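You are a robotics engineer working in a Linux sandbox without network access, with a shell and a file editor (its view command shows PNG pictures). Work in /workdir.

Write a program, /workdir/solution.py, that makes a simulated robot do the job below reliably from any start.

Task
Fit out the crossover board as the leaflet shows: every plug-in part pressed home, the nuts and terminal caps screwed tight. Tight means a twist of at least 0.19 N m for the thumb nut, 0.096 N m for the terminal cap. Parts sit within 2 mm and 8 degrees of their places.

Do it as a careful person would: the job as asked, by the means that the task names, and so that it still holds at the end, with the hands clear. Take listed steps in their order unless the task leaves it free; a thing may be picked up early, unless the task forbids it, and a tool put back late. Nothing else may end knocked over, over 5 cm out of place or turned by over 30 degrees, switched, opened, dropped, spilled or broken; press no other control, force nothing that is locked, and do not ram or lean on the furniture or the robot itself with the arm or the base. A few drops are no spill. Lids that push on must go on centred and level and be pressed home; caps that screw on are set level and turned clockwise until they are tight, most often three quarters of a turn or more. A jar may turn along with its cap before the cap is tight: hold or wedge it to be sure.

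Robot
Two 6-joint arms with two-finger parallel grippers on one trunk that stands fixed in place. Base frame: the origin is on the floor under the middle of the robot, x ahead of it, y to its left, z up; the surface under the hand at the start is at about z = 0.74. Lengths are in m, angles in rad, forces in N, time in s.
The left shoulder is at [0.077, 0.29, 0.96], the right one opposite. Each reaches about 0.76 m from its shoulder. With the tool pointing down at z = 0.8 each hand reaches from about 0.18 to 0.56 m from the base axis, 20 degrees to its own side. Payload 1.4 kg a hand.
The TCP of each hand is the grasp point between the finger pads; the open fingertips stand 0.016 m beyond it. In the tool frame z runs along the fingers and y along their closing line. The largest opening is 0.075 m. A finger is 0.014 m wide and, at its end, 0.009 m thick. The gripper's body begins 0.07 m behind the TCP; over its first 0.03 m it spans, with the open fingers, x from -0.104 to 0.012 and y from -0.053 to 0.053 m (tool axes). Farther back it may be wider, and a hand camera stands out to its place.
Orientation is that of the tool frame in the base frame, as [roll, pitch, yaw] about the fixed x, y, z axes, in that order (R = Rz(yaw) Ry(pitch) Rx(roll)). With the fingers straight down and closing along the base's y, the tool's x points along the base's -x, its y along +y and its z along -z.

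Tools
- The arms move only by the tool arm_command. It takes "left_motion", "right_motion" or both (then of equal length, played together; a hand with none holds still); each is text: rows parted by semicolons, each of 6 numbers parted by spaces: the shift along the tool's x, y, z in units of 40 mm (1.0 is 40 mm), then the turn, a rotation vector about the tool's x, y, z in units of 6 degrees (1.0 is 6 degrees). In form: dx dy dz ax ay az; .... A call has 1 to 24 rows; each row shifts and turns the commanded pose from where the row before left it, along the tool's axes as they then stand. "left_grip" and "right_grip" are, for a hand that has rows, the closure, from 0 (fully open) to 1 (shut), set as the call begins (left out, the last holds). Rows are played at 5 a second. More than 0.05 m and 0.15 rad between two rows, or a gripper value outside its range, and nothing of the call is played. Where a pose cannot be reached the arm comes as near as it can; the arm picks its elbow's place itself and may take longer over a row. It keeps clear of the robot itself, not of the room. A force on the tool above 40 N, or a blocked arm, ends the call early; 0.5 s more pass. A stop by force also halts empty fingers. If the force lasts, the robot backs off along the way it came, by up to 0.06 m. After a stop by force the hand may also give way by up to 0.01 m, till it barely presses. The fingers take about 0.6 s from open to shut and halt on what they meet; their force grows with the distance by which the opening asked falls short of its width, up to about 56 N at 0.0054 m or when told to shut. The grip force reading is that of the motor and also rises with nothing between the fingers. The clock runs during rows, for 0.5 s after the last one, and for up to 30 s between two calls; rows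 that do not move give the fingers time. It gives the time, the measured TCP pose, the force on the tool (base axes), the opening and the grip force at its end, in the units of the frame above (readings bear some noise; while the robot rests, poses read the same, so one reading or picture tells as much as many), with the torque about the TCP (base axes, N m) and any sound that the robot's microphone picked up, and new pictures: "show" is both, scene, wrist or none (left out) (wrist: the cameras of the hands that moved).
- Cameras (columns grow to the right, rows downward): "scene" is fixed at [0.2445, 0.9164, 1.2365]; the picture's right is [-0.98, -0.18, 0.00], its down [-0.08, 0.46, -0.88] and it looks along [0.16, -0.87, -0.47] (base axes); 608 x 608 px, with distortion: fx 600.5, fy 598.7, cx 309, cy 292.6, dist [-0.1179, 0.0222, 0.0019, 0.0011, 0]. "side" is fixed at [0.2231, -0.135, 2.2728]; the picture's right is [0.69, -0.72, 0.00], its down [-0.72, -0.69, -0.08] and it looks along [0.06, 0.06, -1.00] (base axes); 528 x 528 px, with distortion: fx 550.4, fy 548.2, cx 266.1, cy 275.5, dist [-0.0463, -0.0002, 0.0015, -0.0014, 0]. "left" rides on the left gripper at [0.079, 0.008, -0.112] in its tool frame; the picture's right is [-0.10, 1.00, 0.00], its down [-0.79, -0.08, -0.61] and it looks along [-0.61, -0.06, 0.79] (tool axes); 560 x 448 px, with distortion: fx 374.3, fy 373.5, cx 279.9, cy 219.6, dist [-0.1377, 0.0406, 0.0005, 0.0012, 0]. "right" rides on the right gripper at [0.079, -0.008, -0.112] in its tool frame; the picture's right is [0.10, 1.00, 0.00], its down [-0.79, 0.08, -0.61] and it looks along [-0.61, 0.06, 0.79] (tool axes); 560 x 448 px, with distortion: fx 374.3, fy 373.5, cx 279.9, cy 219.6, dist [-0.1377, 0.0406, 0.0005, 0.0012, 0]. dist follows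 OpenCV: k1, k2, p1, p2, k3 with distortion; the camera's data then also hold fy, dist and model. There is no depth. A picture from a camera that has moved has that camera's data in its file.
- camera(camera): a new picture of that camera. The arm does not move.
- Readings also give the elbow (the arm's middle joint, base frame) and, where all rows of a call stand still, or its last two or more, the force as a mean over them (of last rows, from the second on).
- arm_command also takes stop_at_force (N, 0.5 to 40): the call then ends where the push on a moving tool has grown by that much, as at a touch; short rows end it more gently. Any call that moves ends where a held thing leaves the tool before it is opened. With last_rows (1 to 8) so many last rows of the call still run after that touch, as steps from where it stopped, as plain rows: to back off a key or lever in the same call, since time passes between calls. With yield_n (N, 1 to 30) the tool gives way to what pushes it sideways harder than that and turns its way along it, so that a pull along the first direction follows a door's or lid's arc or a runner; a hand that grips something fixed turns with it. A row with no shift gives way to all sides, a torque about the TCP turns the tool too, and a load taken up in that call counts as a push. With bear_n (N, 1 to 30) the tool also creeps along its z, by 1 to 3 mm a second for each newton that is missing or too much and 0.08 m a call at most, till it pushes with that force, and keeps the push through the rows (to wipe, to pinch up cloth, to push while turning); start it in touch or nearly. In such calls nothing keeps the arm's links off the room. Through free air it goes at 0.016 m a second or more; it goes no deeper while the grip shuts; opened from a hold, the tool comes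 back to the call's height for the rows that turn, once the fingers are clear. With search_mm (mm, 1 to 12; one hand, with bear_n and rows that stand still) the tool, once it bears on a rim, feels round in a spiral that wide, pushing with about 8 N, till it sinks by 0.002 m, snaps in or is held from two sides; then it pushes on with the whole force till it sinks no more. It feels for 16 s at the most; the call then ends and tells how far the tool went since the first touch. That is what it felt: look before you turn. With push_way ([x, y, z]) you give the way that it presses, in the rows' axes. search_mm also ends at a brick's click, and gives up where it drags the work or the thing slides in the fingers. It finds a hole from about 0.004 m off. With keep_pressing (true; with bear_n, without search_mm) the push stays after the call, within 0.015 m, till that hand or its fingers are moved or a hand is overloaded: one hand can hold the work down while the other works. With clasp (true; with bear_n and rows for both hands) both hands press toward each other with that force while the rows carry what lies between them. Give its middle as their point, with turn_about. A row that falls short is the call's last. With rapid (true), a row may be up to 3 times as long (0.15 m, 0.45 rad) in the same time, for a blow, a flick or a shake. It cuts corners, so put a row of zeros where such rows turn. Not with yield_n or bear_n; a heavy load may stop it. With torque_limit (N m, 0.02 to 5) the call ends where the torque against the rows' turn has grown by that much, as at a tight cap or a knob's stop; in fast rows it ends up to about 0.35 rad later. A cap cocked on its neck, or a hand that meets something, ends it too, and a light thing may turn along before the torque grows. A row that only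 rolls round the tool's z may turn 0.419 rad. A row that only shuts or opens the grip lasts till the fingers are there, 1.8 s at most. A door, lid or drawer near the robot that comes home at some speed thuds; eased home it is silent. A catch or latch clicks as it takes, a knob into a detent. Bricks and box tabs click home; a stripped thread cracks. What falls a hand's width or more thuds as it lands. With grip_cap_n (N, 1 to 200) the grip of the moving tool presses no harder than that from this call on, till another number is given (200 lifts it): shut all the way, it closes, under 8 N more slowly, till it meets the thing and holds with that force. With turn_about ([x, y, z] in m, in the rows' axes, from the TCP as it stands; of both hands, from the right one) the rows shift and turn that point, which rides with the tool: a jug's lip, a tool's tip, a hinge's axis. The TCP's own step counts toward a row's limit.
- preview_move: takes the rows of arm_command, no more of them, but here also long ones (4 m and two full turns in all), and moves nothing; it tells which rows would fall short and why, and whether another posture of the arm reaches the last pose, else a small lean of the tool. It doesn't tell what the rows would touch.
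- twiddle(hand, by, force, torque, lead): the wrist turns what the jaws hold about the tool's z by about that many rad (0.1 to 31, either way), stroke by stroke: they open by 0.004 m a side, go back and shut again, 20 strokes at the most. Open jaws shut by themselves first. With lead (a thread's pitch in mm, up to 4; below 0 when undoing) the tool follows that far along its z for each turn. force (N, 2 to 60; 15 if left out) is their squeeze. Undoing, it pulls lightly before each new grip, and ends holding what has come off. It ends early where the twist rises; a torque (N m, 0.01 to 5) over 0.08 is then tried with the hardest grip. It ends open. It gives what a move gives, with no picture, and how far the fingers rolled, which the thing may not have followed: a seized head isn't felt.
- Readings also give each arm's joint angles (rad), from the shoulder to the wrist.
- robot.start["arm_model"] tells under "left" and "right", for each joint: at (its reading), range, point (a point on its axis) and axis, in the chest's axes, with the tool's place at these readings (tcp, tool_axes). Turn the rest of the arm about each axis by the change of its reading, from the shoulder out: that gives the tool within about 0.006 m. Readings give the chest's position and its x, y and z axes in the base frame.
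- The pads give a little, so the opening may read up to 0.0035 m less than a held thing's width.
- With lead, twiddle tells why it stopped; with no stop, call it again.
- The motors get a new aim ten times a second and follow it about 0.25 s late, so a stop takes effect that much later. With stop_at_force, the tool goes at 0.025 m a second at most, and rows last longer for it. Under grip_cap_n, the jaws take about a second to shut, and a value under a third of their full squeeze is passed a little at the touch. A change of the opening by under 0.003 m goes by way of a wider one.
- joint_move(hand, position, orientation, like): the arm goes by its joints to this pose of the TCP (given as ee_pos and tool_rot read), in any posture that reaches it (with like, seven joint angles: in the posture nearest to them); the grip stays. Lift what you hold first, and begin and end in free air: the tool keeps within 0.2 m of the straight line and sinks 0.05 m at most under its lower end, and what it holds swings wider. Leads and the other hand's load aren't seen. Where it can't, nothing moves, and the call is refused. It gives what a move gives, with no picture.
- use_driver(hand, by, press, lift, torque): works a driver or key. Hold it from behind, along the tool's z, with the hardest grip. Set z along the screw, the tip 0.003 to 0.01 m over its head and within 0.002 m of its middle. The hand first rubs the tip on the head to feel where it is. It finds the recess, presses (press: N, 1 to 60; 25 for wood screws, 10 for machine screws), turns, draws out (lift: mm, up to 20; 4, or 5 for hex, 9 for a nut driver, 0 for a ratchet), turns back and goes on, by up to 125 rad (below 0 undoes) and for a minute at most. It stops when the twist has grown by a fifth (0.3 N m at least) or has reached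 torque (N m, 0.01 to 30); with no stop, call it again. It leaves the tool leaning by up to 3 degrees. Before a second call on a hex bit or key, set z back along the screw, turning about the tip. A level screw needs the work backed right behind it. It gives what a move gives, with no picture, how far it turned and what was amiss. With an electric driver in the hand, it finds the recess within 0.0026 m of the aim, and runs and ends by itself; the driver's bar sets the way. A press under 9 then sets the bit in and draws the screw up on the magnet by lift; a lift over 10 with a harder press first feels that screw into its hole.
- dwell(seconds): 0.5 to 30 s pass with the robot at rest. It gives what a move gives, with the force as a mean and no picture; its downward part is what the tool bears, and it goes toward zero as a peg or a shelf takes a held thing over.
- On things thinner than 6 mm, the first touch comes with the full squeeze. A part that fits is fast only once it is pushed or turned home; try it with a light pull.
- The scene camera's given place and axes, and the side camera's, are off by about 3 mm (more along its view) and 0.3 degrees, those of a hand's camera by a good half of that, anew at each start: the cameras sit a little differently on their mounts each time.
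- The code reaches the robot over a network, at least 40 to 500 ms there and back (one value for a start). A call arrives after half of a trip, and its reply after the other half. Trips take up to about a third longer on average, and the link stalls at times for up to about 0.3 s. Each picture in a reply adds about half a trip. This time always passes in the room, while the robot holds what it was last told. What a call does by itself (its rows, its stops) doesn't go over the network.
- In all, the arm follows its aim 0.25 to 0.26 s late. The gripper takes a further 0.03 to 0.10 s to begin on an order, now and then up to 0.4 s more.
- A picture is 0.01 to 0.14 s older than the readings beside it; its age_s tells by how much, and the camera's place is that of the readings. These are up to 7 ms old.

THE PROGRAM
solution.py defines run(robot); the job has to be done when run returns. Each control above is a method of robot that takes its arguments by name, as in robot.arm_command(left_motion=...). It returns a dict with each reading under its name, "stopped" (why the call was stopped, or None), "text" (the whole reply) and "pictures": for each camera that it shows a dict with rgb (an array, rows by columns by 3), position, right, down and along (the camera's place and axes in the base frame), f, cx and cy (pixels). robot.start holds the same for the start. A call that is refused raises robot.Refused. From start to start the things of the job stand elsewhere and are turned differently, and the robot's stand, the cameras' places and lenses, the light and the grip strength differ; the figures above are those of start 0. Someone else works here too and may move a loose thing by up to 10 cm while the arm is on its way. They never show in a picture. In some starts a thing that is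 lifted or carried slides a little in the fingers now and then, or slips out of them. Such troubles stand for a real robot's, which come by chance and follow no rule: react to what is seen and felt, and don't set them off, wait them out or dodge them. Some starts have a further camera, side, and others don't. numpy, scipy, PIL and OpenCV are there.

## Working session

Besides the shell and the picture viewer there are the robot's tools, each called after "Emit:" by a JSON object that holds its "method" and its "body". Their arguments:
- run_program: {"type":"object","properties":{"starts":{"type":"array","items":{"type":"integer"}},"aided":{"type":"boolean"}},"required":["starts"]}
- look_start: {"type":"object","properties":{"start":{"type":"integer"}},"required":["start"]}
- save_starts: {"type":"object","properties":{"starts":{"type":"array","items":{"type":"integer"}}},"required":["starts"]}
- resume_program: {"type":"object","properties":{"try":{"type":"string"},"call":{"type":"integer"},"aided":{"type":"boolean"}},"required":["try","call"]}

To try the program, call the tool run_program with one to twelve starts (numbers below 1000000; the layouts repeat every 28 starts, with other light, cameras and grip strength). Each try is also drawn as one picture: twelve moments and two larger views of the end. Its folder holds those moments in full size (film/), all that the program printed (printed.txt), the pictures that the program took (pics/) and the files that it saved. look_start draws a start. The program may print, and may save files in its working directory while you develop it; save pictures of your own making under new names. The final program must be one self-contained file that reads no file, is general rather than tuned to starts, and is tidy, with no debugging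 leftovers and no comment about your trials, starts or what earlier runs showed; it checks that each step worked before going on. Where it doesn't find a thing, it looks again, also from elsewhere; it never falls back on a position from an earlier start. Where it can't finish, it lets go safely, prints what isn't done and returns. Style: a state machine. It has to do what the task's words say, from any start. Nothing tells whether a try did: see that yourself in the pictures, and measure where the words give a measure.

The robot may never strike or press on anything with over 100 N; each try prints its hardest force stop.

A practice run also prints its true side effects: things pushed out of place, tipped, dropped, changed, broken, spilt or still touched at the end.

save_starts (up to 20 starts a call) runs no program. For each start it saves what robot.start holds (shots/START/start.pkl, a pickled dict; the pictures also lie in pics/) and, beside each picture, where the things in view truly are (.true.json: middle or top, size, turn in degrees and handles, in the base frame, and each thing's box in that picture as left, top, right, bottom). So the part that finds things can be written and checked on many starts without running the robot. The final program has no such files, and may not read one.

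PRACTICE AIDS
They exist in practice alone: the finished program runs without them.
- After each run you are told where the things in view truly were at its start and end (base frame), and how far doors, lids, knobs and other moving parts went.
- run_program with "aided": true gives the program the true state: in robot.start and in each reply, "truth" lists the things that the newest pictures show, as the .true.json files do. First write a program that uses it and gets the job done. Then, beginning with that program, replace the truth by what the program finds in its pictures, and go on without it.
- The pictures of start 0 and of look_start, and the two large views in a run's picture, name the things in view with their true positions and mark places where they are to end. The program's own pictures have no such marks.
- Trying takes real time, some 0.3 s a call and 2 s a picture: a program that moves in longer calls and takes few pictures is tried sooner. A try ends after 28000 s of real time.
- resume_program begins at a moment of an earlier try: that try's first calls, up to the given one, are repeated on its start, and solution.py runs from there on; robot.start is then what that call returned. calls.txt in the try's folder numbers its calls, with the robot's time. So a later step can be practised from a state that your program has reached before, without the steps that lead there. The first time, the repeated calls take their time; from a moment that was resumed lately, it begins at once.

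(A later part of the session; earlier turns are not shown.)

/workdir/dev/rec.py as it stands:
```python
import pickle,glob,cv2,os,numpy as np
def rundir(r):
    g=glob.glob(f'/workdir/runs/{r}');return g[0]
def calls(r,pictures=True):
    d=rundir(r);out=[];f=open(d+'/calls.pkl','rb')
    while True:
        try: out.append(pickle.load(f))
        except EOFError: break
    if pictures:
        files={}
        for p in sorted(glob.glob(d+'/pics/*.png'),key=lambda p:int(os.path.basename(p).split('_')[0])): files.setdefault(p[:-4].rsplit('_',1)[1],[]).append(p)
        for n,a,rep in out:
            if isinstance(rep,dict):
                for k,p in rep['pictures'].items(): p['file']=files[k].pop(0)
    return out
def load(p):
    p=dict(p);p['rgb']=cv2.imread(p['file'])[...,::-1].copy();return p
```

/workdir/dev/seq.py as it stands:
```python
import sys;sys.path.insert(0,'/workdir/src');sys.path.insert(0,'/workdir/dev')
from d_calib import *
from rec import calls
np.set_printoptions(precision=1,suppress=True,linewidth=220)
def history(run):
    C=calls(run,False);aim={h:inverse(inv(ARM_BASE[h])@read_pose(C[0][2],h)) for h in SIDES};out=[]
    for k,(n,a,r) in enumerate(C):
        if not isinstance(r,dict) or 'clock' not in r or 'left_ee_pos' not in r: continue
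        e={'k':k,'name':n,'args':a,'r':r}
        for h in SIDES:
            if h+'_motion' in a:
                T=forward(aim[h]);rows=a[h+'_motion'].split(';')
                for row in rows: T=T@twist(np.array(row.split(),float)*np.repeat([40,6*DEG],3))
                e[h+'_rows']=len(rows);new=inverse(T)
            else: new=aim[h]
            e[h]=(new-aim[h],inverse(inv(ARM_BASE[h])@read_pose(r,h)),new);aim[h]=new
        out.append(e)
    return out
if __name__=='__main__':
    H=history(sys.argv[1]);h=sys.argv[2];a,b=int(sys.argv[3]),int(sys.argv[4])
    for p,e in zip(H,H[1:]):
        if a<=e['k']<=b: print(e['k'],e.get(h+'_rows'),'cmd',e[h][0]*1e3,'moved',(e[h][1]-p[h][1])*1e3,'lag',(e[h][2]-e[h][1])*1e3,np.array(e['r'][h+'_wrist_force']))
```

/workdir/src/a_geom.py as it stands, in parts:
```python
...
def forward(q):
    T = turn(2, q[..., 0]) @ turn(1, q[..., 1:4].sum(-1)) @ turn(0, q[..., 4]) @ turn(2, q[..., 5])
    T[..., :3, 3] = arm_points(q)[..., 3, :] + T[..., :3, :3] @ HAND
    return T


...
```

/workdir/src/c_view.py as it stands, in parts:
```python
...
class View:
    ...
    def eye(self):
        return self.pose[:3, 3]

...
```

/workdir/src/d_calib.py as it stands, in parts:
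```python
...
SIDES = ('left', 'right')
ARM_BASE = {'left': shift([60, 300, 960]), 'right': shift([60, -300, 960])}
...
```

```bash
cd /workdir/dev; cat > t20.py <<'E'
from seq import *
np.set_printoptions(precision=2,suppress=True,linewidth=220)
A=[];B=[]
for run in ('009_start7','009_start0'):
  H=history(run)
  for h in SIDES:
    for e in H[1:]:
        if e[h+'_rows'] in (7,14,11) and abs(e[h][0]).max()<0.02: A.append(ARM_BASE[h]@forward(e[h][2]));B.append(ARM_BASE[h]@forward(e[h][1]))
A=np.array(A);B=np.array(B);E=B[:,:3,3]-A[:,:3,3];print(len(A),E.mean(0),E.std(0))
for i in range(3):
    f=np.arange(0.1,3,0.0005);P=np.abs(np.exp(2j*np.pi*f[:,None]*A[:,i,3])@(E[:,i]-E[:,i].mean()))/len(A)*2
    o=np.argsort(-P)[:3];print(i,1/f[o],P[o],np.median(P))
H=history('006_start0')
for h in SIDES:
  for e in H[28:74:1][14:]:
    A=ARM_BASE[h]@forward(e[h][2]);B=ARM_BASE[h]@forward(e[h][1])
    if h=='right':print(e['k'],A[:3,3],B[:3,3],Rotation.from_matrix(A[:3,:3]).as_euler('xyz')*1e3,np.array(e['r'][h+'_tool_rot'])*1e3)
E
python t20.py
```

```text
237 [ 0.   -0.2   0.17] [0.97 0.71 1.07]
0 [5.63 5.62 5.65] [0.46 0.46 0.46] 0.12726248134191742
1 [8.2  8.03 8.23] [0.48 0.48 0.43] 0.10868703139542314
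2 [5.46 5.48 5.45] [0.37 0.37 0.37] 0.14350470713722732
43 [ 347.4  -249.04  859.78] [ 345.1 -249.4  857.5] [-3117.25    71.88 -2239.85] [-3119.    63. -2243.]
44 [ 346.32 -249.07  859.12] [ 346.1 -249.2  857.4] [-3118.88    67.43 -2240.07] [-3117.    66. -2243.]
45 [ 345.23 -249.11  858.47] [ 345.4 -248.7  857.6] [-3120.49    62.97 -2240.27] [-3117.    63. -2241.]
46 [ 344.15 -249.15  857.83] [ 345.4 -248.7  857.5] [-3122.1     58.5  -2240.45] [-3117.    63. -2241.]
47 [ 343.06 -249.2   857.19] [ 344.3 -248.8  857.4] [-3123.68    54.03 -2240.62] [-3120.    59. -2241.]
48 [ 341.98 -249.25  856.56] [ 343.8 -248.9  857.4] [-3125.25    49.55 -2240.78] [-3122.    58. -2241.]
49 [ 340.89 -249.3   855.93] [ 341.6 -248.6  856.1] [-3126.81    45.07 -2240.92] [-3126.    54. -2237.]
50 [ 339.8  -249.35  855.31] [ 340.6 -249.8  855.3] [-3128.35    40.59 -2241.05] [-3126.    44. -2239.]
51 [ 338.71 -249.41  854.7 ] [ 340.3 -249.2  855.7] [-3129.88    36.09 -2241.17] [-3126.    45. -2240.]
52 [ 337.63 -249.47  854.09] [ 340.  -249.5  854.9] [-3131.39    31.6  -2241.27] [-3128.    44. -2241.]
53 [ 336.54 -249.54  853.49] [ 337.5 -249.7  853. ] [-3132.89    27.1  -2241.35] [-3135.    30. -2241.]
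54 [ 335.45 -249.61  852.89] [ 337.3 -249.2  852.6] [-3134.38    22.59 -2241.43] [-3132.    30. -2239.]
55 [ 334.36 -249.68  852.3 ] [ 336.9 -249.3  852.9] [-3135.85    18.08 -2241.49] [-3131.    24. -2241.]
56 [ 333.27 -249.75  851.72] [ 336.4 -248.3  852.5] [-3137.31    13.57 -2241.53] [-3133.    25. -2239.]
57 [ 332.18 -249.83  851.14] [ 333.4 -249.9  850.6] [-3138.75     9.05 -2241.57] [-3138.    12. -2243.]
58 [ 331.09 -249.91  850.57] [ 332.9 -249.   850.6] [-3140.18     4.53 -2241.59] [-3140.    10. -2239.]
59 [ 330. -250.  850.] [ 331.8 -249.4  850.4] [ 3141.59     0.   -2241.59] [-3138.     5. -2239.]
60 [ 328.91 -250.09  849.44] [ 331.5 -249.4  850.3] [ 3140.19    -4.53 -2241.59] [-3138.     5. -2239.]
61 [ 327.82 -250.18  848.88] [ 329.  -249.7  848.7] [ 3138.8     -9.07 -2241.57] [-3140.    -2. -2239.]
62 [ 326.73 -250.28  848.34] [ 328.8 -249.6  848.5] [ 3137.43   -13.61 -2241.53] [-3142.    -3. -2239.]
63 [ 325.64 -250.37  847.79] [ 328.4 -250.6  848.3] [ 3136.07   -18.15 -2241.49] [-3141.    -7. -2241.]
64 [ 324.55 -250.48  847.26] [ 326.3 -250.5  847.4] [ 3134.72   -22.7  -2241.43] [ 3136.   -16. -2239.]
65 [ 323.46 -250.58  846.73] [ 326.  -249.4  846.8] [ 3133.38   -27.25 -2241.36] [ 3140.   -21. -2239.]
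66 [ 323.46 -250.58  846.73] [ 325.9 -249.4  846.8] [ 3133.38   -27.25 -2241.36] [ 3138.   -21. -2239.]
67 [ 330. -200.  980.] [ 330.  -200.2  975.8] [ 3141.59     0.   -2841.59] [-3138.    -7. -2836.]
68 [ 327.03 -139.02  957.28] [ 328.1 -138.6  957.5] [2307.   -257.84 3124.59] [2314. -248. 3129.]
69 [ 327.03 -139.02  957.28] [ 328.3 -138.1  956.8] [2307.   -257.84 3124.59] [2307. -250. 3128.]
70 [ 330. -200. 1000.] [ 330.5 -199.2  996.1] [ 3141.59     0.   -2841.59] [ 3135.   -12. -2850.]
71 [308.27 -22.18 946.06] [310.6 -20.8 946. ] [-1914.38  -532.66 -1051.09] [-1915.  -525. -1051.]
72 [308.27 -22.18 946.06] [310.6 -20.8 945.8] [-1914.38  -532.66 -1051.09] [-1915.  -525. -1051.]
73 [308.27 -22.18 946.06] [310.5 -21.2 945.9] [-1914.38  -532.66 -1051.09] [-1913.  -527. -1053.]
74 [ 330. -200. 1000.] [ 330.8 -199.6  999.5] [ 3141.59     0.   -2841.59] [-3138.     5. -2834.]
```

```bash
cd /workdir/dev; cat >> seq.py <<'E'
def jac(q):
    T=forward(q);J=[]
    for i in range(6):
        U=forward(q+1e-5*np.eye(6)[i]);J.append(np.r_[(U[:3,3]-T[:3,3])/1e3,Rotation.from_matrix(U[:3,:3]@T[:3,:3].T).as_rotvec()]/1e-5)
    return np.array(J).T
E
cat > t21.py <<'E'
from seq import *
np.set_printoptions(precision=2,suppress=True,linewidth=220)
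H=history('008_start0');h='right'
for e in H:
    if 24<=e['k']<=30 or 41<=e['k']<=46:
        w=np.r_[e['r'].get(h+'_mean force',e['r'][h+'_wrist_force']),e['r'][h+'_wrist_torque']];tau=jac(e[h][1]).T@w;lag=e[h][2]-e[h][1]
        print(e['k'],w,tau,lag*1e3,(-tau/lag)[1:4])
E
python t21.py
```

```text
24 [-0.5  -1.1   6.2  -0.19 -0.19  0.03] [-0.03 -2.04 -0.63  0.53 -0.02 -0.05] [  3.18  17.4   13.12 -22.46   4.79   4.85] [117.16  47.69  23.42]
25 [ 0.   -1.    7.4  -0.27 -0.25  0.  ] [-0.21 -2.53 -0.96  0.5   0.06 -0.  ] [  5.43  30.25  19.53 -38.11   5.44   6.87] [83.78 49.08 13.13]
26 [ 1.4  -0.5  10.3  -0.3  -0.25  0.03] [-0.54 -3.83 -1.91  0.33  0.04 -0.  ] [  6.22  41.16  27.14 -52.65   6.15   7.41] [93.04 70.56  6.31]
27 [ 2.6  -0.1  13.6  -0.43 -0.35  0.07] [-0.82 -5.22 -2.86  0.23  0.13 -0.01] [  5.38  54.28  30.34 -62.06   3.95   6.22] [96.16 94.22  3.71]
28 [ 0.5  -0.6  14.5  -0.51 -0.44  0.04] [-0.25 -5.21 -2.36  0.68 -0.01  0.01] [  5.19  66.37  32.97 -71.32   3.89   5.72] [78.46 71.57  9.48]
29 [-0.5  -2.3  15.8  -0.19 -0.49  0.03] [-0.28 -5.58 -2.13  0.91 -0.19 -0.09] [  4.5   76.09  37.75 -83.19   3.63   5.33] [73.36 56.38 10.95]
30 [ 0.36 -1.85 15.91 -0.16 -0.45  0.02] [-0.48 -5.8  -2.48  0.71 -0.2  -0.06] [  5.03  74.68  40.63 -85.13   4.43   3.87] [77.67 61.09  8.33]
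41 [ 1.11  0.29  0.35 -0.02 -0.01  0.03] [-0.1  -0.32 -0.45 -0.25  0.    0.02] [-0.29  2.78  1.23 -1.19 -9.3  -2.89] [ 114.84  364.08 -214.24]
42 [ 0.35 -0.99  4.61 -0.14  0.06  0.  ] [-0.47 -1.87 -0.95  0.12 -0.14  0.04] [ -0.66  20.96  11.2  -25.67  -8.32  -2.37] [89.09 84.58  4.79]
43 [-0.76 -1.95  6.26 -0.15  0.07 -0.03] [-0.63 -2.36 -0.87  0.44 -0.21  0.01] [  2.31  32.62  14.05 -39.91   2.07  -2.47] [72.22 62.1  11.06]
44 [-0.05 -2.11  7.13 -0.09  0.1   0.  ] [-0.83 -2.81 -1.26  0.32 -0.3   0.02] [  1.97  37.83  16.47 -47.41   2.06  -2.82] [74.29 76.4   6.73]
45 [-0.68 -2.17  7.24 -0.11  0.1  -0.01] [-0.72 -2.76 -1.08  0.46 -0.32  0.  ] [  4.72  40.22  12.47 -44.38   9.85  -1.33] [68.55 86.51 10.32]
46 [-0.36 -1.93  7.09 -0.12  0.05 -0.03] [-0.72 -2.79 -1.21  0.33 -0.31  0.03] [  6.05  40.18  15.33 -48.65  13.73  -0.02] [69.56 78.92  6.81]
```

```bash
cd /workdir; ls; wc -l src/*.py dev/*.py; ls runs
```

```text
dev
pics
runs
shots
solution.py
src
start0
   135 src/a_geom.py
   128 src/b_model.py
   272 src/c_view.py
    98 src/d_calib.py
    89 src/e_hand.py
   202 src/f_fit.py
    70 src/g_space.py
   200 src/h_rig.py
   179 src/i_move.py
   206 src/j_grasp.py
    83 src/k_see.py
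    63 src/l_work.py
    14 dev/aid.py
    86 dev/ba1.py
    30 dev/base0.py
    79 dev/base1.py
    23 dev/build.py
    19 dev/cam.py
     8 dev/data.py
    64 dev/exp1.py
    34 dev/exp2.py
    33 dev/exp3.py
    29 dev/exp4.py
     9 dev/fake.py
    47 dev/harness.py
    48 dev/kcal.py
    40 dev/kcal2.py
    39 dev/kcal3.py
    17 dev/kin0.py
    26 dev/lag.py
    38 dev/meas.py
    21 dev/meas2.py
    19 dev/mont.py
    17 dev/mos.py
    17 dev/rec.py
    27 dev/seq.py
    15 dev/sheet.py
    13 dev/stats.py
    17 dev/t1.py
    16 dev/t10.py
    12 dev/t11.py
    20 dev/t12.py
     9 dev/t13.py
     7 dev/t14.py
    17 dev/t15.py
    25 dev/t16.py
     9 dev/t17.py
     7 dev/t18.py
    18 dev/t19.py
    34 dev/t2.py
    17 dev/t20.py
     7 dev/t21.py
    17 dev/t3.py
     2 dev/t4.py
    20 dev/t5.py
    13 dev/t6.py
    46 dev/t7.py
    15 dev/t8.py
    22 dev/t9.py
    22 dev/t_track.py
    22 dev/vdata.py
  2931 total
002_start1
004_start0
005_start0
005_start1
005_start3
005_start9
006_start0
007_start0
007_start2
007_start7
008_start0
009_start0
009_start7
```

```bash
cd /workdir; cat src/a_geom.py src/b_model.py
```

```text
import numpy as np
import cv2
from scipy.spatial.transform import Rotation

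DEG = np.pi / 180
EX, EY, EZ = np.eye(3)


# ---------------------------------------------------------------- geometry
# Lengths are in mm. Poses are 4 x 4 matrices and may be stacked.

def turn(axis, angle):
    """Rotation about the x (0), y (1) or z (2) axis."""
    angle = np.asarray(angle, float)
    i, j = (axis + 1) % 3, (axis + 2) % 3
    T = np.zeros(angle.shape + (4, 4))
    T[..., axis, axis] = T[..., 3, 3] = 1
    T[..., i, i] = T[..., j, j] = np.cos(angle)
    T[..., j, i] = np.sin(angle)
    T[..., i, j] = -T[..., j, i]
    return T


def shift(v):
    v = np.asarray(v, float)
    T = np.zeros(v.shape[:-1] + (4, 4)) + np.eye(4)
    T[..., :3, 3] = v
    return T


def twist(v):
    """Pose from a shift (first three) and a rotation vector (last three)."""
    v = np.asarray(v, float)
    T = shift(v[..., :3])
    T[..., :3, :3] = Rotation.from_rotvec(v[..., 3:].reshape(-1, 3)).as_matrix().reshape(v.shape[:-1] + (3, 3))
    return T


def untwist(T):
    turns = Rotation.from_matrix(T[..., :3, :3].reshape(-1, 3, 3)).as_rotvec()
    return np.concatenate([T[..., :3, 3], turns.reshape(T.shape[:-2] + (3,))], -1)


def inv(T):
    out = np.zeros_like(T)
    out[..., :3, :3] = np.swapaxes(T[..., :3, :3], -1, -2)
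    out[..., :3, 3] = -np.einsum('...ji,...j->...i', T[..., :3, :3], T[..., :3, 3])
    out[..., 3, 3] = 1
    return out


def apply(T, points):
    return points @ np.swapaxes(T[..., :3, :3], -1, -2) + (T[..., None, :3, 3] if T.ndim > 2 else T[:3, 3])


def frame(x, z, origin):
    """Pose with the given z axis, and its x axis as near to x as can be."""
    z = unit(z)
    y = unit(np.cross(z, x))
    T = shift(origin)
    T[:3, :3] = np.stack([np.cross(y, z), y, z], -1)
    return T


def unit(v):
    v = np.asarray(v, float)
    return v / (norm(v)[..., None] + 1e-12)


def norm(v):
    return np.sqrt(np.sum(np.square(v), -1))


def wrap(angle, period=2 * np.pi):
    return (angle + period / 2) % period - period / 2


def downward(point, yaw=0.0, tilt=0.0):
    """Tool pose that points down, tilted by tilt towards the heading yaw."""
    return shift(point) @ turn(2, yaw) @ turn(1, np.pi - np.asarray(tilt))


# -------------------------------------------------------------- kinematics
# Joint angles: base, shoulder, elbow, wrist pitch, wrist yaw, roll; alike for both arms.

SHOULDER, UPPER_ARM, FOREARM, FOREARM_BEND, WRIST = 20.0, 264.0, 252.2, 0.2402, 74.0
HAND = np.array([44.0, 0.0, 166.3])
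JOINT_LOW = np.array([-2.5, -1.53, 0.36, -1.53, -1.53, -2.05])
JOINT_HIGH = np.array([2.5, 2.05, 3.05, 1.53, 1.53, 2.05])


def arm_points(q):
    """Shoulder, elbow, wrist pitch joint and wrist centre, from the arm's base."""
    pitch = np.stack([q[..., 1], q[..., 1] + q[..., 2] - FOREARM_BEND, q[..., 1:4].sum(-1)], -1)
    links = np.array([UPPER_ARM, FOREARM, WRIST])
    zero = np.zeros(q.shape[:-1] + (1,))
    out = SHOULDER + np.concatenate([zero, np.cumsum(links * np.sin(pitch), -1)], -1)
    up = np.concatenate([zero, np.cumsum(links * np.cos(pitch), -1)], -1)
    return np.stack([out * np.cos(q[..., :1]), out * np.sin(q[..., :1]), up], -1)


def forward(q):
    T = turn(2, q[..., 0]) @ turn(1, q[..., 1:4].sum(-1)) @ turn(0, q[..., 4]) @ turn(2, q[..., 5])
    T[..., :3, 3] = arm_points(q)[..., 3, :] + T[..., :3, :3] @ HAND
    return T


def inverse(T):
    """Joint angles for a tool pose; beyond reach the elbow's angle falls below its range."""
    centre = T[..., :3, 3] - T[..., :3, :3] @ HAND
    heading = np.arctan2(centre[..., 1], centre[..., 0])
    M = turn(2, -heading) @ T
    pitch = np.arctan2(M[..., 0, 2], M[..., 2, 2]) % (2 * np.pi)
    out = np.hypot(centre[..., 0], centre[..., 1]) - SHOULDER - WRIST * np.sin(pitch)
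    up = centre[..., 2] - WRIST * np.cos(pitch)
    cosine = (out ** 2 + up ** 2 - UPPER_ARM ** 2 - FOREARM ** 2) / (2 * UPPER_ARM * FOREARM)
    bend = np.arccos(np.clip(cosine, -1, 1))
    shoulder = np.arctan2(out, up) - np.arctan2(FOREARM * np.sin(bend), UPPER_ARM + FOREARM * np.cos(bend))
    elbow = bend + FOREARM_BEND
    return np.stack([heading, shoulder, elbow - np.maximum(cosine - 1, 0), pitch - shoulder - elbow,
                     -np.arcsin(np.clip(M[..., 1, 2], -1, 1)), np.arctan2(M[..., 1, 0], M[..., 1, 1])], -1)


def joint_room(q):
    """Distance of the nearest joint from the end of its range."""
    return np.minimum(q - JOINT_LOW, JOINT_HIGH - q).min(-1)


def weight_torques(q):
    """Rough torques (N m) of the arm's own weight."""
    pitch = q[..., 1:4].sum(-1)
    wrist = (0.82 + 0.47 * np.cos(q[..., 4])) * np.sin(pitch)
    elbow = wrist + 4.6 * np.sin(q[..., 1] + q[..., 2] - FOREARM_BEND)
    shoulder = elbow + 7.8 * np.sin(q[..., 1])
    return np.stack([0 * wrist, shoulder, elbow, wrist, 0.47 * np.sin(q[..., 4]) * np.cos(pitch), 0 * wrist], -1)
from a_geom import *
from dataclasses import dataclass


# ------------------------------------------------------------------ the kit
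# Board frame: origin in the middle of the printed face, x towards the coils, y towards the rails.

TABLE = -16.0
TABLE_FRONT = -150.0
SOCKET_TOP = 9.0
PIN_LENGTH = 8.0


@dataclass(frozen=True)
class Kind:
    """A sort of part. Its frame lies in the middle of the body: z up when fitted, y along the pins' row."""
    name: str
    size: tuple
    colour: str
    pitch: float = 0.0
    round: bool = False
    torque: float = 0.0

    @property
    def half(self):
        return np.array(self.size) / 2

    @property
    def bevel(self):
        return 0.9 if self.pitch or self.torque else 0.3

    @property
    def rims(self):
        """Circular edges of a round part: radius, height, and how many faces show them."""
        radius, _, top = self.half
        return [(radius, top, 2), (radius, -top, 2)]


LARGE_COIL = Kind('large coil', (56, 56, 26), 'black', round=True)
MEDIUM_COIL = Kind('medium coil', (44, 44, 22), 'white', round=True)
SMALL_COIL = Kind('small coil', (34, 34, 18), 'green', round=True)
NUT = Kind('thumb nut', (26, 26, 13), 'brass', round=True, torque=0.19)
RED_CAP = Kind('red terminal cap', (20, 20, 18), 'red', round=True, torque=0.096)
BLACK_CAP = Kind('black terminal cap', (20, 20, 18), 'black', round=True, torque=0.096)
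FILM = Kind('film capacitor', (16, 31, 25), 'red', 22.5)
BOX = Kind('box capacitor', (13, 26, 20), 'yellow', 15)
CAN = Kind('can capacitor', (22, 22, 32), 'blue', 10, round=True)
LINK = Kind('link plug', (12, 16, 22), 'purple', 8)
CEMENT = Kind('cement resistor', (12, 26, 26), 'white', 18)
POWER = Kind('power resistor', (12, 20, 30), 'green', 12.5)
FUSE = Kind('tweeter fuse', (10, 29, 20), 'orange', 20)
LOAD = Kind('load plug', (18, 36, 22), 'grey', 26)


@dataclass(frozen=True)
class Place:
    """Where a part belongs: on a seat at (x, y, z), with the top of its stud or socket at mouth."""
    kind: Kind
    x: float
    y: float
    z: float = SOCKET_TOP
    mouth: float = SOCKET_TOP

    @property
    def pose(self):
        return shift([self.x, self.y, self.z + self.kind.half[2]])


LEAFLET_STEPS = [
    [Place(LARGE_COIL, 55, 105, 0, 36), Place(MEDIUM_COIL, 55, 20, 0, 32), Place(SMALL_COIL, 55, -55, 0, 28)],
    [Place(NUT, 55, 105, 26, 36), Place(NUT, 55, 20, 22, 32), Place(NUT, 55, -55, 18, 28),
     Place(RED_CAP, 62, -124, 12, 22), Place(BLACK_CAP, 4, -124, 12, 22)],
    [Place(FILM, -10, 115), Place(FILM, -10, 15)],
    [Place(BOX, -10, 65), Place(CAN, -10, -35), Place(LINK, -10, -78)],
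    [Place(CEMENT, -62, 115), Place(POWER, -62, 65), Place(CEMENT, -62, 15)],
    [Place(FUSE, -62, -40), Place(LOAD, -62, -105)],
]
PLACES = [place for step in LEAFLET_STEPS for place in step]
SOCKETS = [place for place in PLACES if place.kind.pitch]
RAIL_X, RAIL_Y, RAIL_WIDTH = (40.0, -50.0), (185.0, 435.0), 32.0


class Solid:
    """A box, or a cylinder about its z axis."""

    def __init__(self, pose, half, round=False):
        self.pose, self.half, self.round = pose, np.array(half, float), round
        self.centre, self.extent = pose[:3, 3], np.abs(pose[:3, :3]) @ self.half

    def distance(self, points):
        p = np.abs((points - self.pose[:3, 3]) @ self.pose[:3, :3])
        if self.round:
            d = np.stack([np.hypot(p[..., 0], p[..., 1]) - self.half[0], p[..., 2] - self.half[2]], -1)
        else:
            d = p - self.half
        return norm(np.maximum(d, 0)) + np.minimum(d.max(-1), 0)

    def hides(self, eye, points, margin=0.0):
        """Whether the lines of sight from the eye to the points pass through the solid."""
        start = (eye - self.pose[:3, 3]) @ self.pose[:3, :3]
        way = (points - eye) @ self.pose[:3, :3] + 1e-9
        half = self.half + margin
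        a, b = (-half - start) / way, (half - start) / way
        near, far = np.minimum(a, b).max(-1), np.maximum(a, b).min(-1)
        if self.round:
            square = np.sum(way[..., :2] ** 2, -1)
            middle = -(way[..., :2] @ start[:2]) / square
            spread = middle ** 2 - (start[:2] @ start[:2] - half[0] ** 2) / square
            root = np.sqrt(np.maximum(spread, 0))
            near, far = np.maximum(near, middle - root), np.minimum(far, middle + root)
        return (near < far) & (near < 1) & (far > 0)


def block(x, y, z, round=False):
    low, high = np.transpose([x, y, z]).astype(float)
    return Solid(shift((low + high) / 2), (high - low) / 2, round)


def post(x, y, radius, top):
    return block((x - radius, x + radius), (y - radius, y + radius), (0, top), True)


BOARD = [block((-103, 103), (-158, 158), (TABLE, -4)), block((-95, 95), (-150, 150), (TABLE, 0))]
RAILS = [block((x - RAIL_WIDTH / 2, x + RAIL_WIDTH / 2), RAIL_Y, (TABLE, 0)) for x in RAIL_X]
FITTINGS = ([block((s.x - 5, s.x + 5), (s.y - s.kind.pitch / 2 - 4, s.y + s.kind.pitch / 2 + 4), (0, SOCKET_TOP))
             for s in SOCKETS]
            + [post(p.x, p.y, 2.5, p.mouth) for p in PLACES if p.kind.torque]
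            + [post(p.x, p.y, 11, p.z) for p in PLACES if p.kind in (RED_CAP, BLACK_CAP)])
```

```bash
cd /workdir; cat src/c_view.py src/d_calib.py
```

```text
from b_model import *
from functools import cached_property


# ----------------------------------------------------------------- pictures

class View:
    """A picture, with its camera's pose in the board frame, a mask of what the gripper leaves free,
    and the things that may stand in the way."""

    def __init__(self, picture, pose):
        self.rgb = np.ascontiguousarray(picture['rgb'])
        self.pose = pose
        self.focal = np.array([picture['f'], picture.get('fy', picture['f'])])
        self.centre = np.array([picture['cx'], picture['cy']])
        self.dist = np.array(picture.get('dist', np.zeros(5)), float)
        self.free = np.ones(self.rgb.shape[:2], np.uint8)
        self.hands = []

    @cached_property
    def light(self):
        return np.log(self.rgb.astype(np.float32) + 25)

    @property
    def eye(self):
        return self.pose[:3, 3]

    def pixels(self, local):
        """Pixels of points in the camera's frame; points behind or far beside it land outside the picture."""
        depth = np.maximum(local[..., 2], 1e-3)
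        x, y = local[..., 0] / depth, local[..., 1] / depth
        r2 = x * x + y * y
        k1, k2, p1, p2 = self.dist[:4]
        gain = 1 + np.minimum(r2, 1.5) * (k1 + k2 * np.minimum(r2, 1.5))
        uv = np.stack([x * gain + 2 * p1 * x * y + p2 * (r2 + 2 * x * x),
                       y * gain + 2 * p2 * x * y + p1 * (r2 + 2 * y * y)], -1)
        return np.where(r2[..., None] < 4, uv * self.focal + self.centre, -999.0)

    def project(self, points):
        return self.pixels((points - self.eye) @ self.pose[:3, :3])

    def rays(self, uv):
        uv = np.asarray(uv, float)
        K = np.array([[self.focal[0], 0, self.centre[0]], [0, self.focal[1], self.centre[1]], [0, 0, 1]])
        flat = cv2.undistortPoints(uv.reshape(-1, 1, 2), K, self.dist).reshape(uv.shape)
        return unit(np.concatenate([flat, np.ones(uv.shape[:-1] + (1,))], -1)) @ self.pose[:3, :3].T

    def on_level(self, uv, z):
        rays = self.rays(uv)
        return self.eye + rays * ((z - self.eye[2]) / np.minimum(rays[..., 2:], -1e-3))

    def sees(self, uv):
        return sample(self.free, uv, cv2.INTER_NEAREST) > 0

    def in_sight(self, points, solids=()):
        """Whether the points lie in the picture, hidden neither by a hand nor by one of the solids."""
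        uv = self.project(points)
        seen = np.all((uv > 4) & (uv < np.array(self.rgb.shape[1::-1]) - 5), -1)
        for thing in self.hands + list(solids):
            seen[seen] = ~thing.hides(self.eye, points[seen], 0.3)
        return seen

    def scale(self, point):
        """Pixels per mm at a point."""
        return self.focal[0] / norm(point - self.eye)


def sample(image, uv, how=cv2.INTER_LINEAR):
    flat = uv.reshape(-1, 2).astype(np.float32)
    rows = np.zeros((len(flat) // 512 + 1) * 512 * 2, np.float32).reshape(-1, 2)
    rows[:len(flat)] = flat
    out = cv2.remap(image, rows.reshape(-1, 512, 2), None, how)
    return out.reshape((-1,) + image.shape[2:])[:len(flat)].reshape(uv.shape[:-1] + image.shape[2:])


def camera_pose(picture):
    return frame(picture['right'], picture['along'], 1000 * np.asarray(picture['position']))


def stroke(a, b, count=6):
    return np.linspace(a, b, count)


def arcs(centre, radius, pieces, count=6):
    angles = 2 * np.pi * (np.arange(pieces)[:, None] + np.linspace(0.08, 0.92, count)) / pieces
    return list(np.asarray(centre) + radius * np.stack([np.cos(angles), np.sin(angles), 0 * angles], -1))


def normals(uv):
    """Unit normals to strokes of pixels."""
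    along = unit(np.gradient(uv, axis=-2))
    return np.stack([along[..., 1], -along[..., 0]], -1)


def profiles(image, uv, across, weights, offsets):
    """The picture across each stroke, averaged along the stroke."""
    values = sample(image, uv[:, :, None] + across[:, :, None] * offsets[:, None])
    weights = (weights / (weights.sum(1, keepdims=True) + 1e-9)).astype(np.float32)
    return np.einsum('nk,nk...->n...', weights, values)


def peaks(response, offsets, preference):
    """Offset and height of the best peak of each row."""
    inner = response[:, 1:-1]
    is_peak = (inner >= response[:, :-2]) & (inner > response[:, 2:])
    best = np.argmax(np.where(is_peak, inner * preference[1:-1], -1), 1)
    rows = np.arange(len(response))
    left, top, right = (response[rows, best + k] for k in range(3))
    fraction = np.clip(0.5 * (left - right) / np.minimum(left - 2 * top + right, -1e-9), -0.5, 0.5)
    return offsets[best + 1] + fraction * (offsets[1] - offsets[0]), top * is_peak[rows, best]


# --------------------------------------------------------- finding the board

def board_marks():
    """Strokes along the board's white print, and along the brass rings of its sockets."""
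    lines, rings = [], []
    for place in PLACES:
        x, y, (half_x, half_y, _) = place.x, place.y, place.kind.half + 1.8
        if place.kind.pitch:
            for side in (-1, 1):
                lines.append(stroke([x - half_x + 1.5, y + side * half_y, 0], [x + half_x - 1.5, y + side * half_y, 0]))
                for end in (-1, 1):
                    lines.append(stroke([x + side * half_x, y + end, 0], [x + side * half_x, y + end * (half_y - 1.5), 0]))
                rings += arcs([x, y + side * place.kind.pitch / 2, SOCKET_TOP], 2.6, 4)
        elif place.z == 0:
            lines += arcs([x, y, 0], half_x - 0.6, 12)
    return np.array(lines), np.array(rings)


PRINT_LINES, BRASS_RINGS = board_marks()


def match_marks(view, solids, radius):
    """Offsets of the board's marks from where the view's pose puts them."""
    offsets = np.arange(-radius - 2.5, radius + 2.6, 0.5)
    found = []
    for marks, channel, least in ((PRINT_LINES, 2, 0.07), (BRASS_RINGS, 0, 0.1)):
        uv = view.project(marks)
        across = normals(uv)
        seen = view.sees(uv + radius * across) & view.sees(uv - radius * across)
        if marks is BRASS_RINGS:
            seen &= (radius < 3) & (norm(uv[:, 0] - uv[:, -1]) > 5)[:, None]
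        keep = seen.sum(1) >= 4
        marks, uv, across, seen = marks[keep], uv[keep], across[keep], seen[keep]
        for solid in solids:
            seen &= ~solid.hides(view.eye, marks + [0, 0, 0.6], 0.5)
        keep = seen.sum(1) >= 4
        marks, uv, across, seen = marks[keep], uv[keep], across[keep], seen[keep]
        if not len(marks):
            continue
        p = profiles(view.light[..., channel], uv, across, seen, offsets)
        ridge = p[:, 4:-4] - 0.5 * (p[:, :-8] + p[:, 8:])
        ridge *= (p[:, 4:-4] > p[:, :-8]) & (p[:, 4:-4] > p[:, 8:])
        offset, height = peaks(ridge, offsets[4:-4], 1 / (1 + (offsets[4:-4] / radius) ** 2))
        middle = np.round((seen * np.arange(6)).sum(1) / seen.sum(1)).astype(int)
        rows = np.arange(len(marks))
        target = (uv[rows, middle] * across[rows, middle]).sum(-1) + offset
        found.append((marks[rows, middle], across[rows, middle], target, height > least))
    if not found:
        return None
    return [np.concatenate(column) for column in zip(*found)]


def track_board(view, solids, spread):
    """Refine the view's pose on the board's marks, from within spread mm.

    Returns the pose and its information matrix (for a twist in the camera's frame), or None."""
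    first = view.pose
    pivot = shift([0, 0, 150])
    prior = np.diag(1 / np.array([spread] * 3 + [spread / 200] * 3) ** 2)
    steps = np.vstack([np.zeros(6), np.diag([0.1] * 3 + [0.001] * 3)])
    state, result = np.zeros(6), None
    radii = [r for r in (12, 8, 5) if r <= 2.5 * spread + 2] + [3, 2]
    for radius in radii:
        matches = match_marks(view, solids, radius)
        if matches is None or matches[3].sum() < 10:
            result = None
            break
        points, across, target = (column[matches[3]] for column in matches[:3])
        for width in np.geomspace(radius / 2, max(radius / 8, 0.4), 4):
            poses = first @ pivot @ twist(state + steps) @ inv(pivot)
            error = (view.pixels(apply(inv(poses), points)) * across).sum(-1) - target
            J = (error[1:] - error[0]).T / steps[1:].diagonal()
            weight = 1 / (1 + (error[0] / width) ** 2) ** 2 / 0.4 ** 2
            information = J.T @ (J * weight[:, None])
            state = state - np.linalg.solve(information + prior, J.T @ (weight * error[0]) + prior @ state)
        view.pose = first @ pivot @ twist(state) @ inv(pivot)
        good = np.sum(np.abs(error[0]) < 0.7)
        result = (view.pose, information, good, len(matches[3])) if good >= max(10, 0.45 * len(matches[3])) else None
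    view.pose = first
    return result


def board_sketch(step):
    """A top view of the board and its rails: how brown they are, and their dark and white details."""
    x, y = np.meshgrid(np.arange(-125, 125, step), np.arange(-180, 280, step), indexing='ij')
    grid = np.stack([x, y, np.full(x.shape, -5.0)], -1)
    brown = np.any([solid.distance(grid) < 0 for solid in BOARD + RAILS], 0).astype(np.float32)
    detail = -np.any([solid.distance(grid + [0, 0, 9]) < 0.5 for solid in FITTINGS], 0).astype(np.float32)
    cells = np.round((PRINT_LINES.reshape(-1, 3)[:, :2] - grid[0, 0, :2]) / step).astype(int)
    detail[cells[:, 0], cells[:, 1]] += 0.4
    return np.dstack([brown, detail]), grid[0, 0, :2]


def search_board(view, area, tilts=(0.0,), yaws=np.arange(-12, 13, 3) * DEG):
    """Guesses, best first, at the camera's true pose, with the board's middle within area of where it is expected."""
    step = 3.0
    sketch, corner = board_sketch(step)
    x, y = np.meshgrid(np.arange(corner[0] - area, 125 + area, step), np.arange(corner[1] - area, 280 + area, step),
                       indexing='ij')
    grid = np.stack([x, y, 0 * x], -1)
    sketch = cv2.GaussianBlur(sketch, (0, 0), 1.0)
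    light = np.log(view.rgb.astype(np.float32) + 15)
    pivot = tuple(-corner[::-1] / step)
    guesses = []
    for tilt in tilts:
        pose = view.pose @ turn(0, tilt)
        uv = view.pixels(apply(inv(pose), grid))
        seen = view.sees(uv).astype(np.float32)
        top = sample(light, uv)
        brown = np.clip(top[..., 0] - top[..., 2] - 0.1, 0, 0.4) / 0.4
        brown = cv2.GaussianBlur((brown - 0.4) * seen, (0, 0), 1.0)
        grey = top.mean(-1)
        surround = cv2.GaussianBlur(grey * seen, (0, 0), 4) / (cv2.GaussianBlur(seen, (0, 0), 4) + 1e-3)
        detail = cv2.GaussianBlur(np.clip(grey - surround, -0.5, 0.5) * seen, (0, 0), 0.7)
        for yaw in yaws:
            turned = cv2.warpAffine(sketch, cv2.getRotationMatrix2D(pivot, yaw / DEG, 1), sketch.shape[1::-1])
            score = cv2.matchTemplate(np.dstack([brown, detail]), (turned - np.float32([0.5, 0])) * np.float32([1, 25]),
                                      cv2.TM_CCORR)
            i, j = np.unravel_index(np.argmax(score), score.shape)
            board = shift([i * step - area, j * step - area, 0]) @ turn(2, yaw)
            guesses.append((score[i, j], inv(board) @ pose))
    return [pose for _, pose in sorted(guesses, key=lambda guess: -guess[0])]


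# ------------------------------------------------------- finding the leaflet
# Leaflet frame: origin in the middle of its lower edge, y along that edge, z up the sheet, x into it.

LEAFLET_SLANT = 29.5 * DEG
LEAFLET_PANELS = [(140, 225, 55, 30, 2), (3, 212, 43, 23, 1), (-135, 212, 43, 23, 1),
                  (139, 127, 46, 25, 1), (0, 127, 46, 25, 1), (-160, 128, 45, 26, 1),
                  (153, 42, 52, 28, 1), (-2, 45, 56, 31, 2), (-142, 43, 54, 34, 2)]


def leaflet_probes():
    """Pairs of points on a picture of the leaflet and on the white paper beside it, with their weights."""
    pairs, weights = [], []
    for y, z, half_y, half_z, weight in LEAFLET_PANELS:
        for a, b in ((1, 0), (-1, 0), (0.5, 1), (-0.5, -1), (0.5, -1)):
            edge, out = np.array([0, y + a * half_y, z + b * half_z]), np.array([0, int(a), b])
            if abs(edge[1]) < 195:
                pairs.append([edge - 14 * out, edge + 9 * out])
                weights.append(weight)
    return np.array(pairs), np.array(weights)


def search_leaflet(views, low, high):
    """The pose of the leaflet, which stands on the table between the corners low and high."""
    pairs, weights = leaflet_probes()
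    blurred = [cv2.GaussianBlur(view.light[..., 2], (0, 0), 4 * view.scale(np.array([250, 0, 100]))) for view in views]
    low, high = np.array([*low, -28 * DEG]), np.array([*high, 28 * DEG])
    for step in np.outer([12, 4], [1, 1, 0.33 * DEG]):
        places = np.stack(np.meshgrid(*map(np.arange, low, high, step)), -1).reshape(-1, 3)
        poses = shift(places * [1, 1, 0] + TABLE * EZ) @ turn(2, places[:, 2]) @ turn(1, LEAFLET_SLANT)
        points, scores = apply(poses, pairs.reshape(-1, 3)).astype(np.float32), 0
        for view, image in zip(views, blurred):
            uv = view.project(points).reshape(len(poses), -1, 2, 2)
            values = sample(image, uv)
            scores += (np.clip(values[..., 1] - values[..., 0], -0.3, 0.25) - 0.04) * view.sees(uv).all(-1) @ weights
        low, high = (places[np.argmax(scores)] + sign * 1.4 * step for sign in (-1, 1))
    return poses[np.argmax(scores)]
from c_view import *


# -------------------------------------------------------------- calibration

SIDES = ('left', 'right')
ARM_BASE = {'left': shift([60, 300, 960]), 'right': shift([60, -300, 960])}
MOUNT = {side: frame([-0.0975 * sign, 0.9952, 0], [-0.6094, -0.0597 * sign, 0.7906], [79, 8 * sign, -112])
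         for side, sign in zip(SIDES, (1, -1))}
PIVOT = shift([0, 0, 150])
SEAT_SPREAD = np.array([1.2, 1.2, 2.0, 0.2 * DEG, 0.2 * DEG, 0.2 * DEG])


def read_pose(reply, side):
    pose = shift(1000 * np.asarray(reply[side + '_ee_pos'], float))
    pose[:3, :3] = Rotation.from_euler('xyz', reply[side + '_tool_rot']).as_matrix()
    return pose


class Calibration:
    """What the joints' readings mean in the board frame, fitted to the hand cameras' views of the board.

    The unknowns are the board's place and turn, and for each arm the error of its base, the joints' zeros,
    their sag under the arm's weight, their backlash, and the seat of its camera."""

    ARM_USUAL = DEG * np.concatenate([np.zeros(12), [0, 0.1, 0.2, 0.7, 0.5, 0], [-0.1] + [-0.04] * 5, np.zeros(6)])
    ARM_SPREAD = np.concatenate([[2.0] * 3, [0.3 * DEG] * 3, DEG * np.array([1.2, 1.2, 1.2, 3, 3, 3]),
                                 DEG * np.array([0.01, 0.1, 0.1, 0.3, 0.3, 0.01]), [0.04 * DEG] * 6, SEAT_SPREAD])
    USUAL = np.concatenate([[425, 20, 756, 0], ARM_USUAL, ARM_USUAL])
    SPREAD = np.concatenate([[70, 70, 4, 4 * DEG], ARM_SPREAD, ARM_SPREAD])
    MISFIT = np.diag(np.array([0.3] * 3 + [0.08 * DEG] * 3) ** 2)

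    def __init__(self):
        self.sightings = {side: [] for side in SIDES}
        self.seats = {}
        self.state = np.zeros(len(self.USUAL))
        self.covariance = np.eye(len(self.USUAL))
        self.arms = self.unpack(self.state)

    def unpack(self, state):
        values = self.USUAL + state * self.SPREAD
        to_board = inv(shift(values[..., :3]) @ turn(2, values[..., 3]))
        arms = {'base': to_board}
        for side, v in zip(SIDES, (values[..., 4:34], values[..., 34:])):
            arms[side] = dict(origin=to_board @ ARM_BASE[side] @ twist(v[..., :6]), zero=v[..., 6:12], sag=v[..., 12:18],
                              lash=v[..., 18:24], mount=MOUNT[side] @ twist(v[..., 24:]))
        return arms

    def true_joints(self, side, joints, sense=0.0, arms=None):
        arm = (arms or self.arms)[side]
        return joints + arm['zero'] + arm['sag'] * weight_torques(joints) + arm['lash'] * sense

    def tool(self, side, joints, sense=0.0, arms=None):
        return (arms or self.arms)[side]['origin'] @ forward(self.true_joints(side, joints, sense, arms))

    def camera(self, side, joints, sense=0.0, arms=None):
        return self.tool(side, joints, sense, arms) @ (arms or self.arms)[side]['mount']

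    def joints(self, side, pose):
        """Readings at which the tool truly has this pose."""
        arm = self.arms[side]
        true = inverse(inv(arm['origin']) @ pose) - arm['zero']
        return true - arm['sag'] * weight_torques(true - arm['sag'] * weight_torques(true))

    def variants(self):
        """The present fit, and one copy of it for a small step in each unknown."""
        steps = np.vstack([np.zeros(len(self.state)), 1e-3 * np.eye(len(self.state))])
        return self.unpack((self.state + steps)[:, None])

    def doubt(self, side, joints):
        """How far (mm) a point ahead of the camera may lie from where it is expected."""
        poses = self.camera(side, joints, 0.0, self.variants())[:, 0] @ shift([0, 0, 220])
        J = (poses[1:, :3, 3] - poses[0, :3, 3]).T / 1e-3
        return np.sqrt(np.linalg.eigvalsh(J @ self.covariance @ J.T)[-1] + 0.25)

    def add(self, side, joints, sense, pose, information):
        covariance = np.linalg.inv(information + 1e-3 * np.eye(6)) + self.MISFIT
        self.sightings[side].append((joints, sense, inv(pose @ PIVOT), np.linalg.cholesky(np.linalg.inv(covariance)).T))

    def misfits(self, side, arms):
        joints, sense, seen, whiten = (np.array(column) for column in zip(*self.sightings[side]))
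        return np.einsum('nij,...nj->...ni', whiten, untwist(seen @ self.camera(side, joints, sense, arms) @ PIVOT))

    def fit(self, rounds=2):
        for _ in range(rounds):
            arms = self.variants()
            matrix, vector = np.eye(len(self.state)), self.state.copy()
            errors = [self.misfits(side, arms) for side in SIDES if self.sightings[side]]
            errors += [untwist(inv(seat) @ arms[side]['mount']) @ whiten.T for side, (seat, whiten) in self.seats.items()]
            for error in errors:
                size = np.mean(error[0] ** 2, -1, keepdims=True)
                error = error / np.sqrt(1 + size / max(4, 4 * np.median(size)))
                J = (error[1:] - error[0]).reshape(len(self.state), -1) / 1e-3
                matrix += J @ J.T
                vector += J @ error[0].ravel()
            self.covariance = np.linalg.inv(matrix)
            self.state = self.state - self.covariance @ vector
        self.arms = self.unpack(self.state)
```

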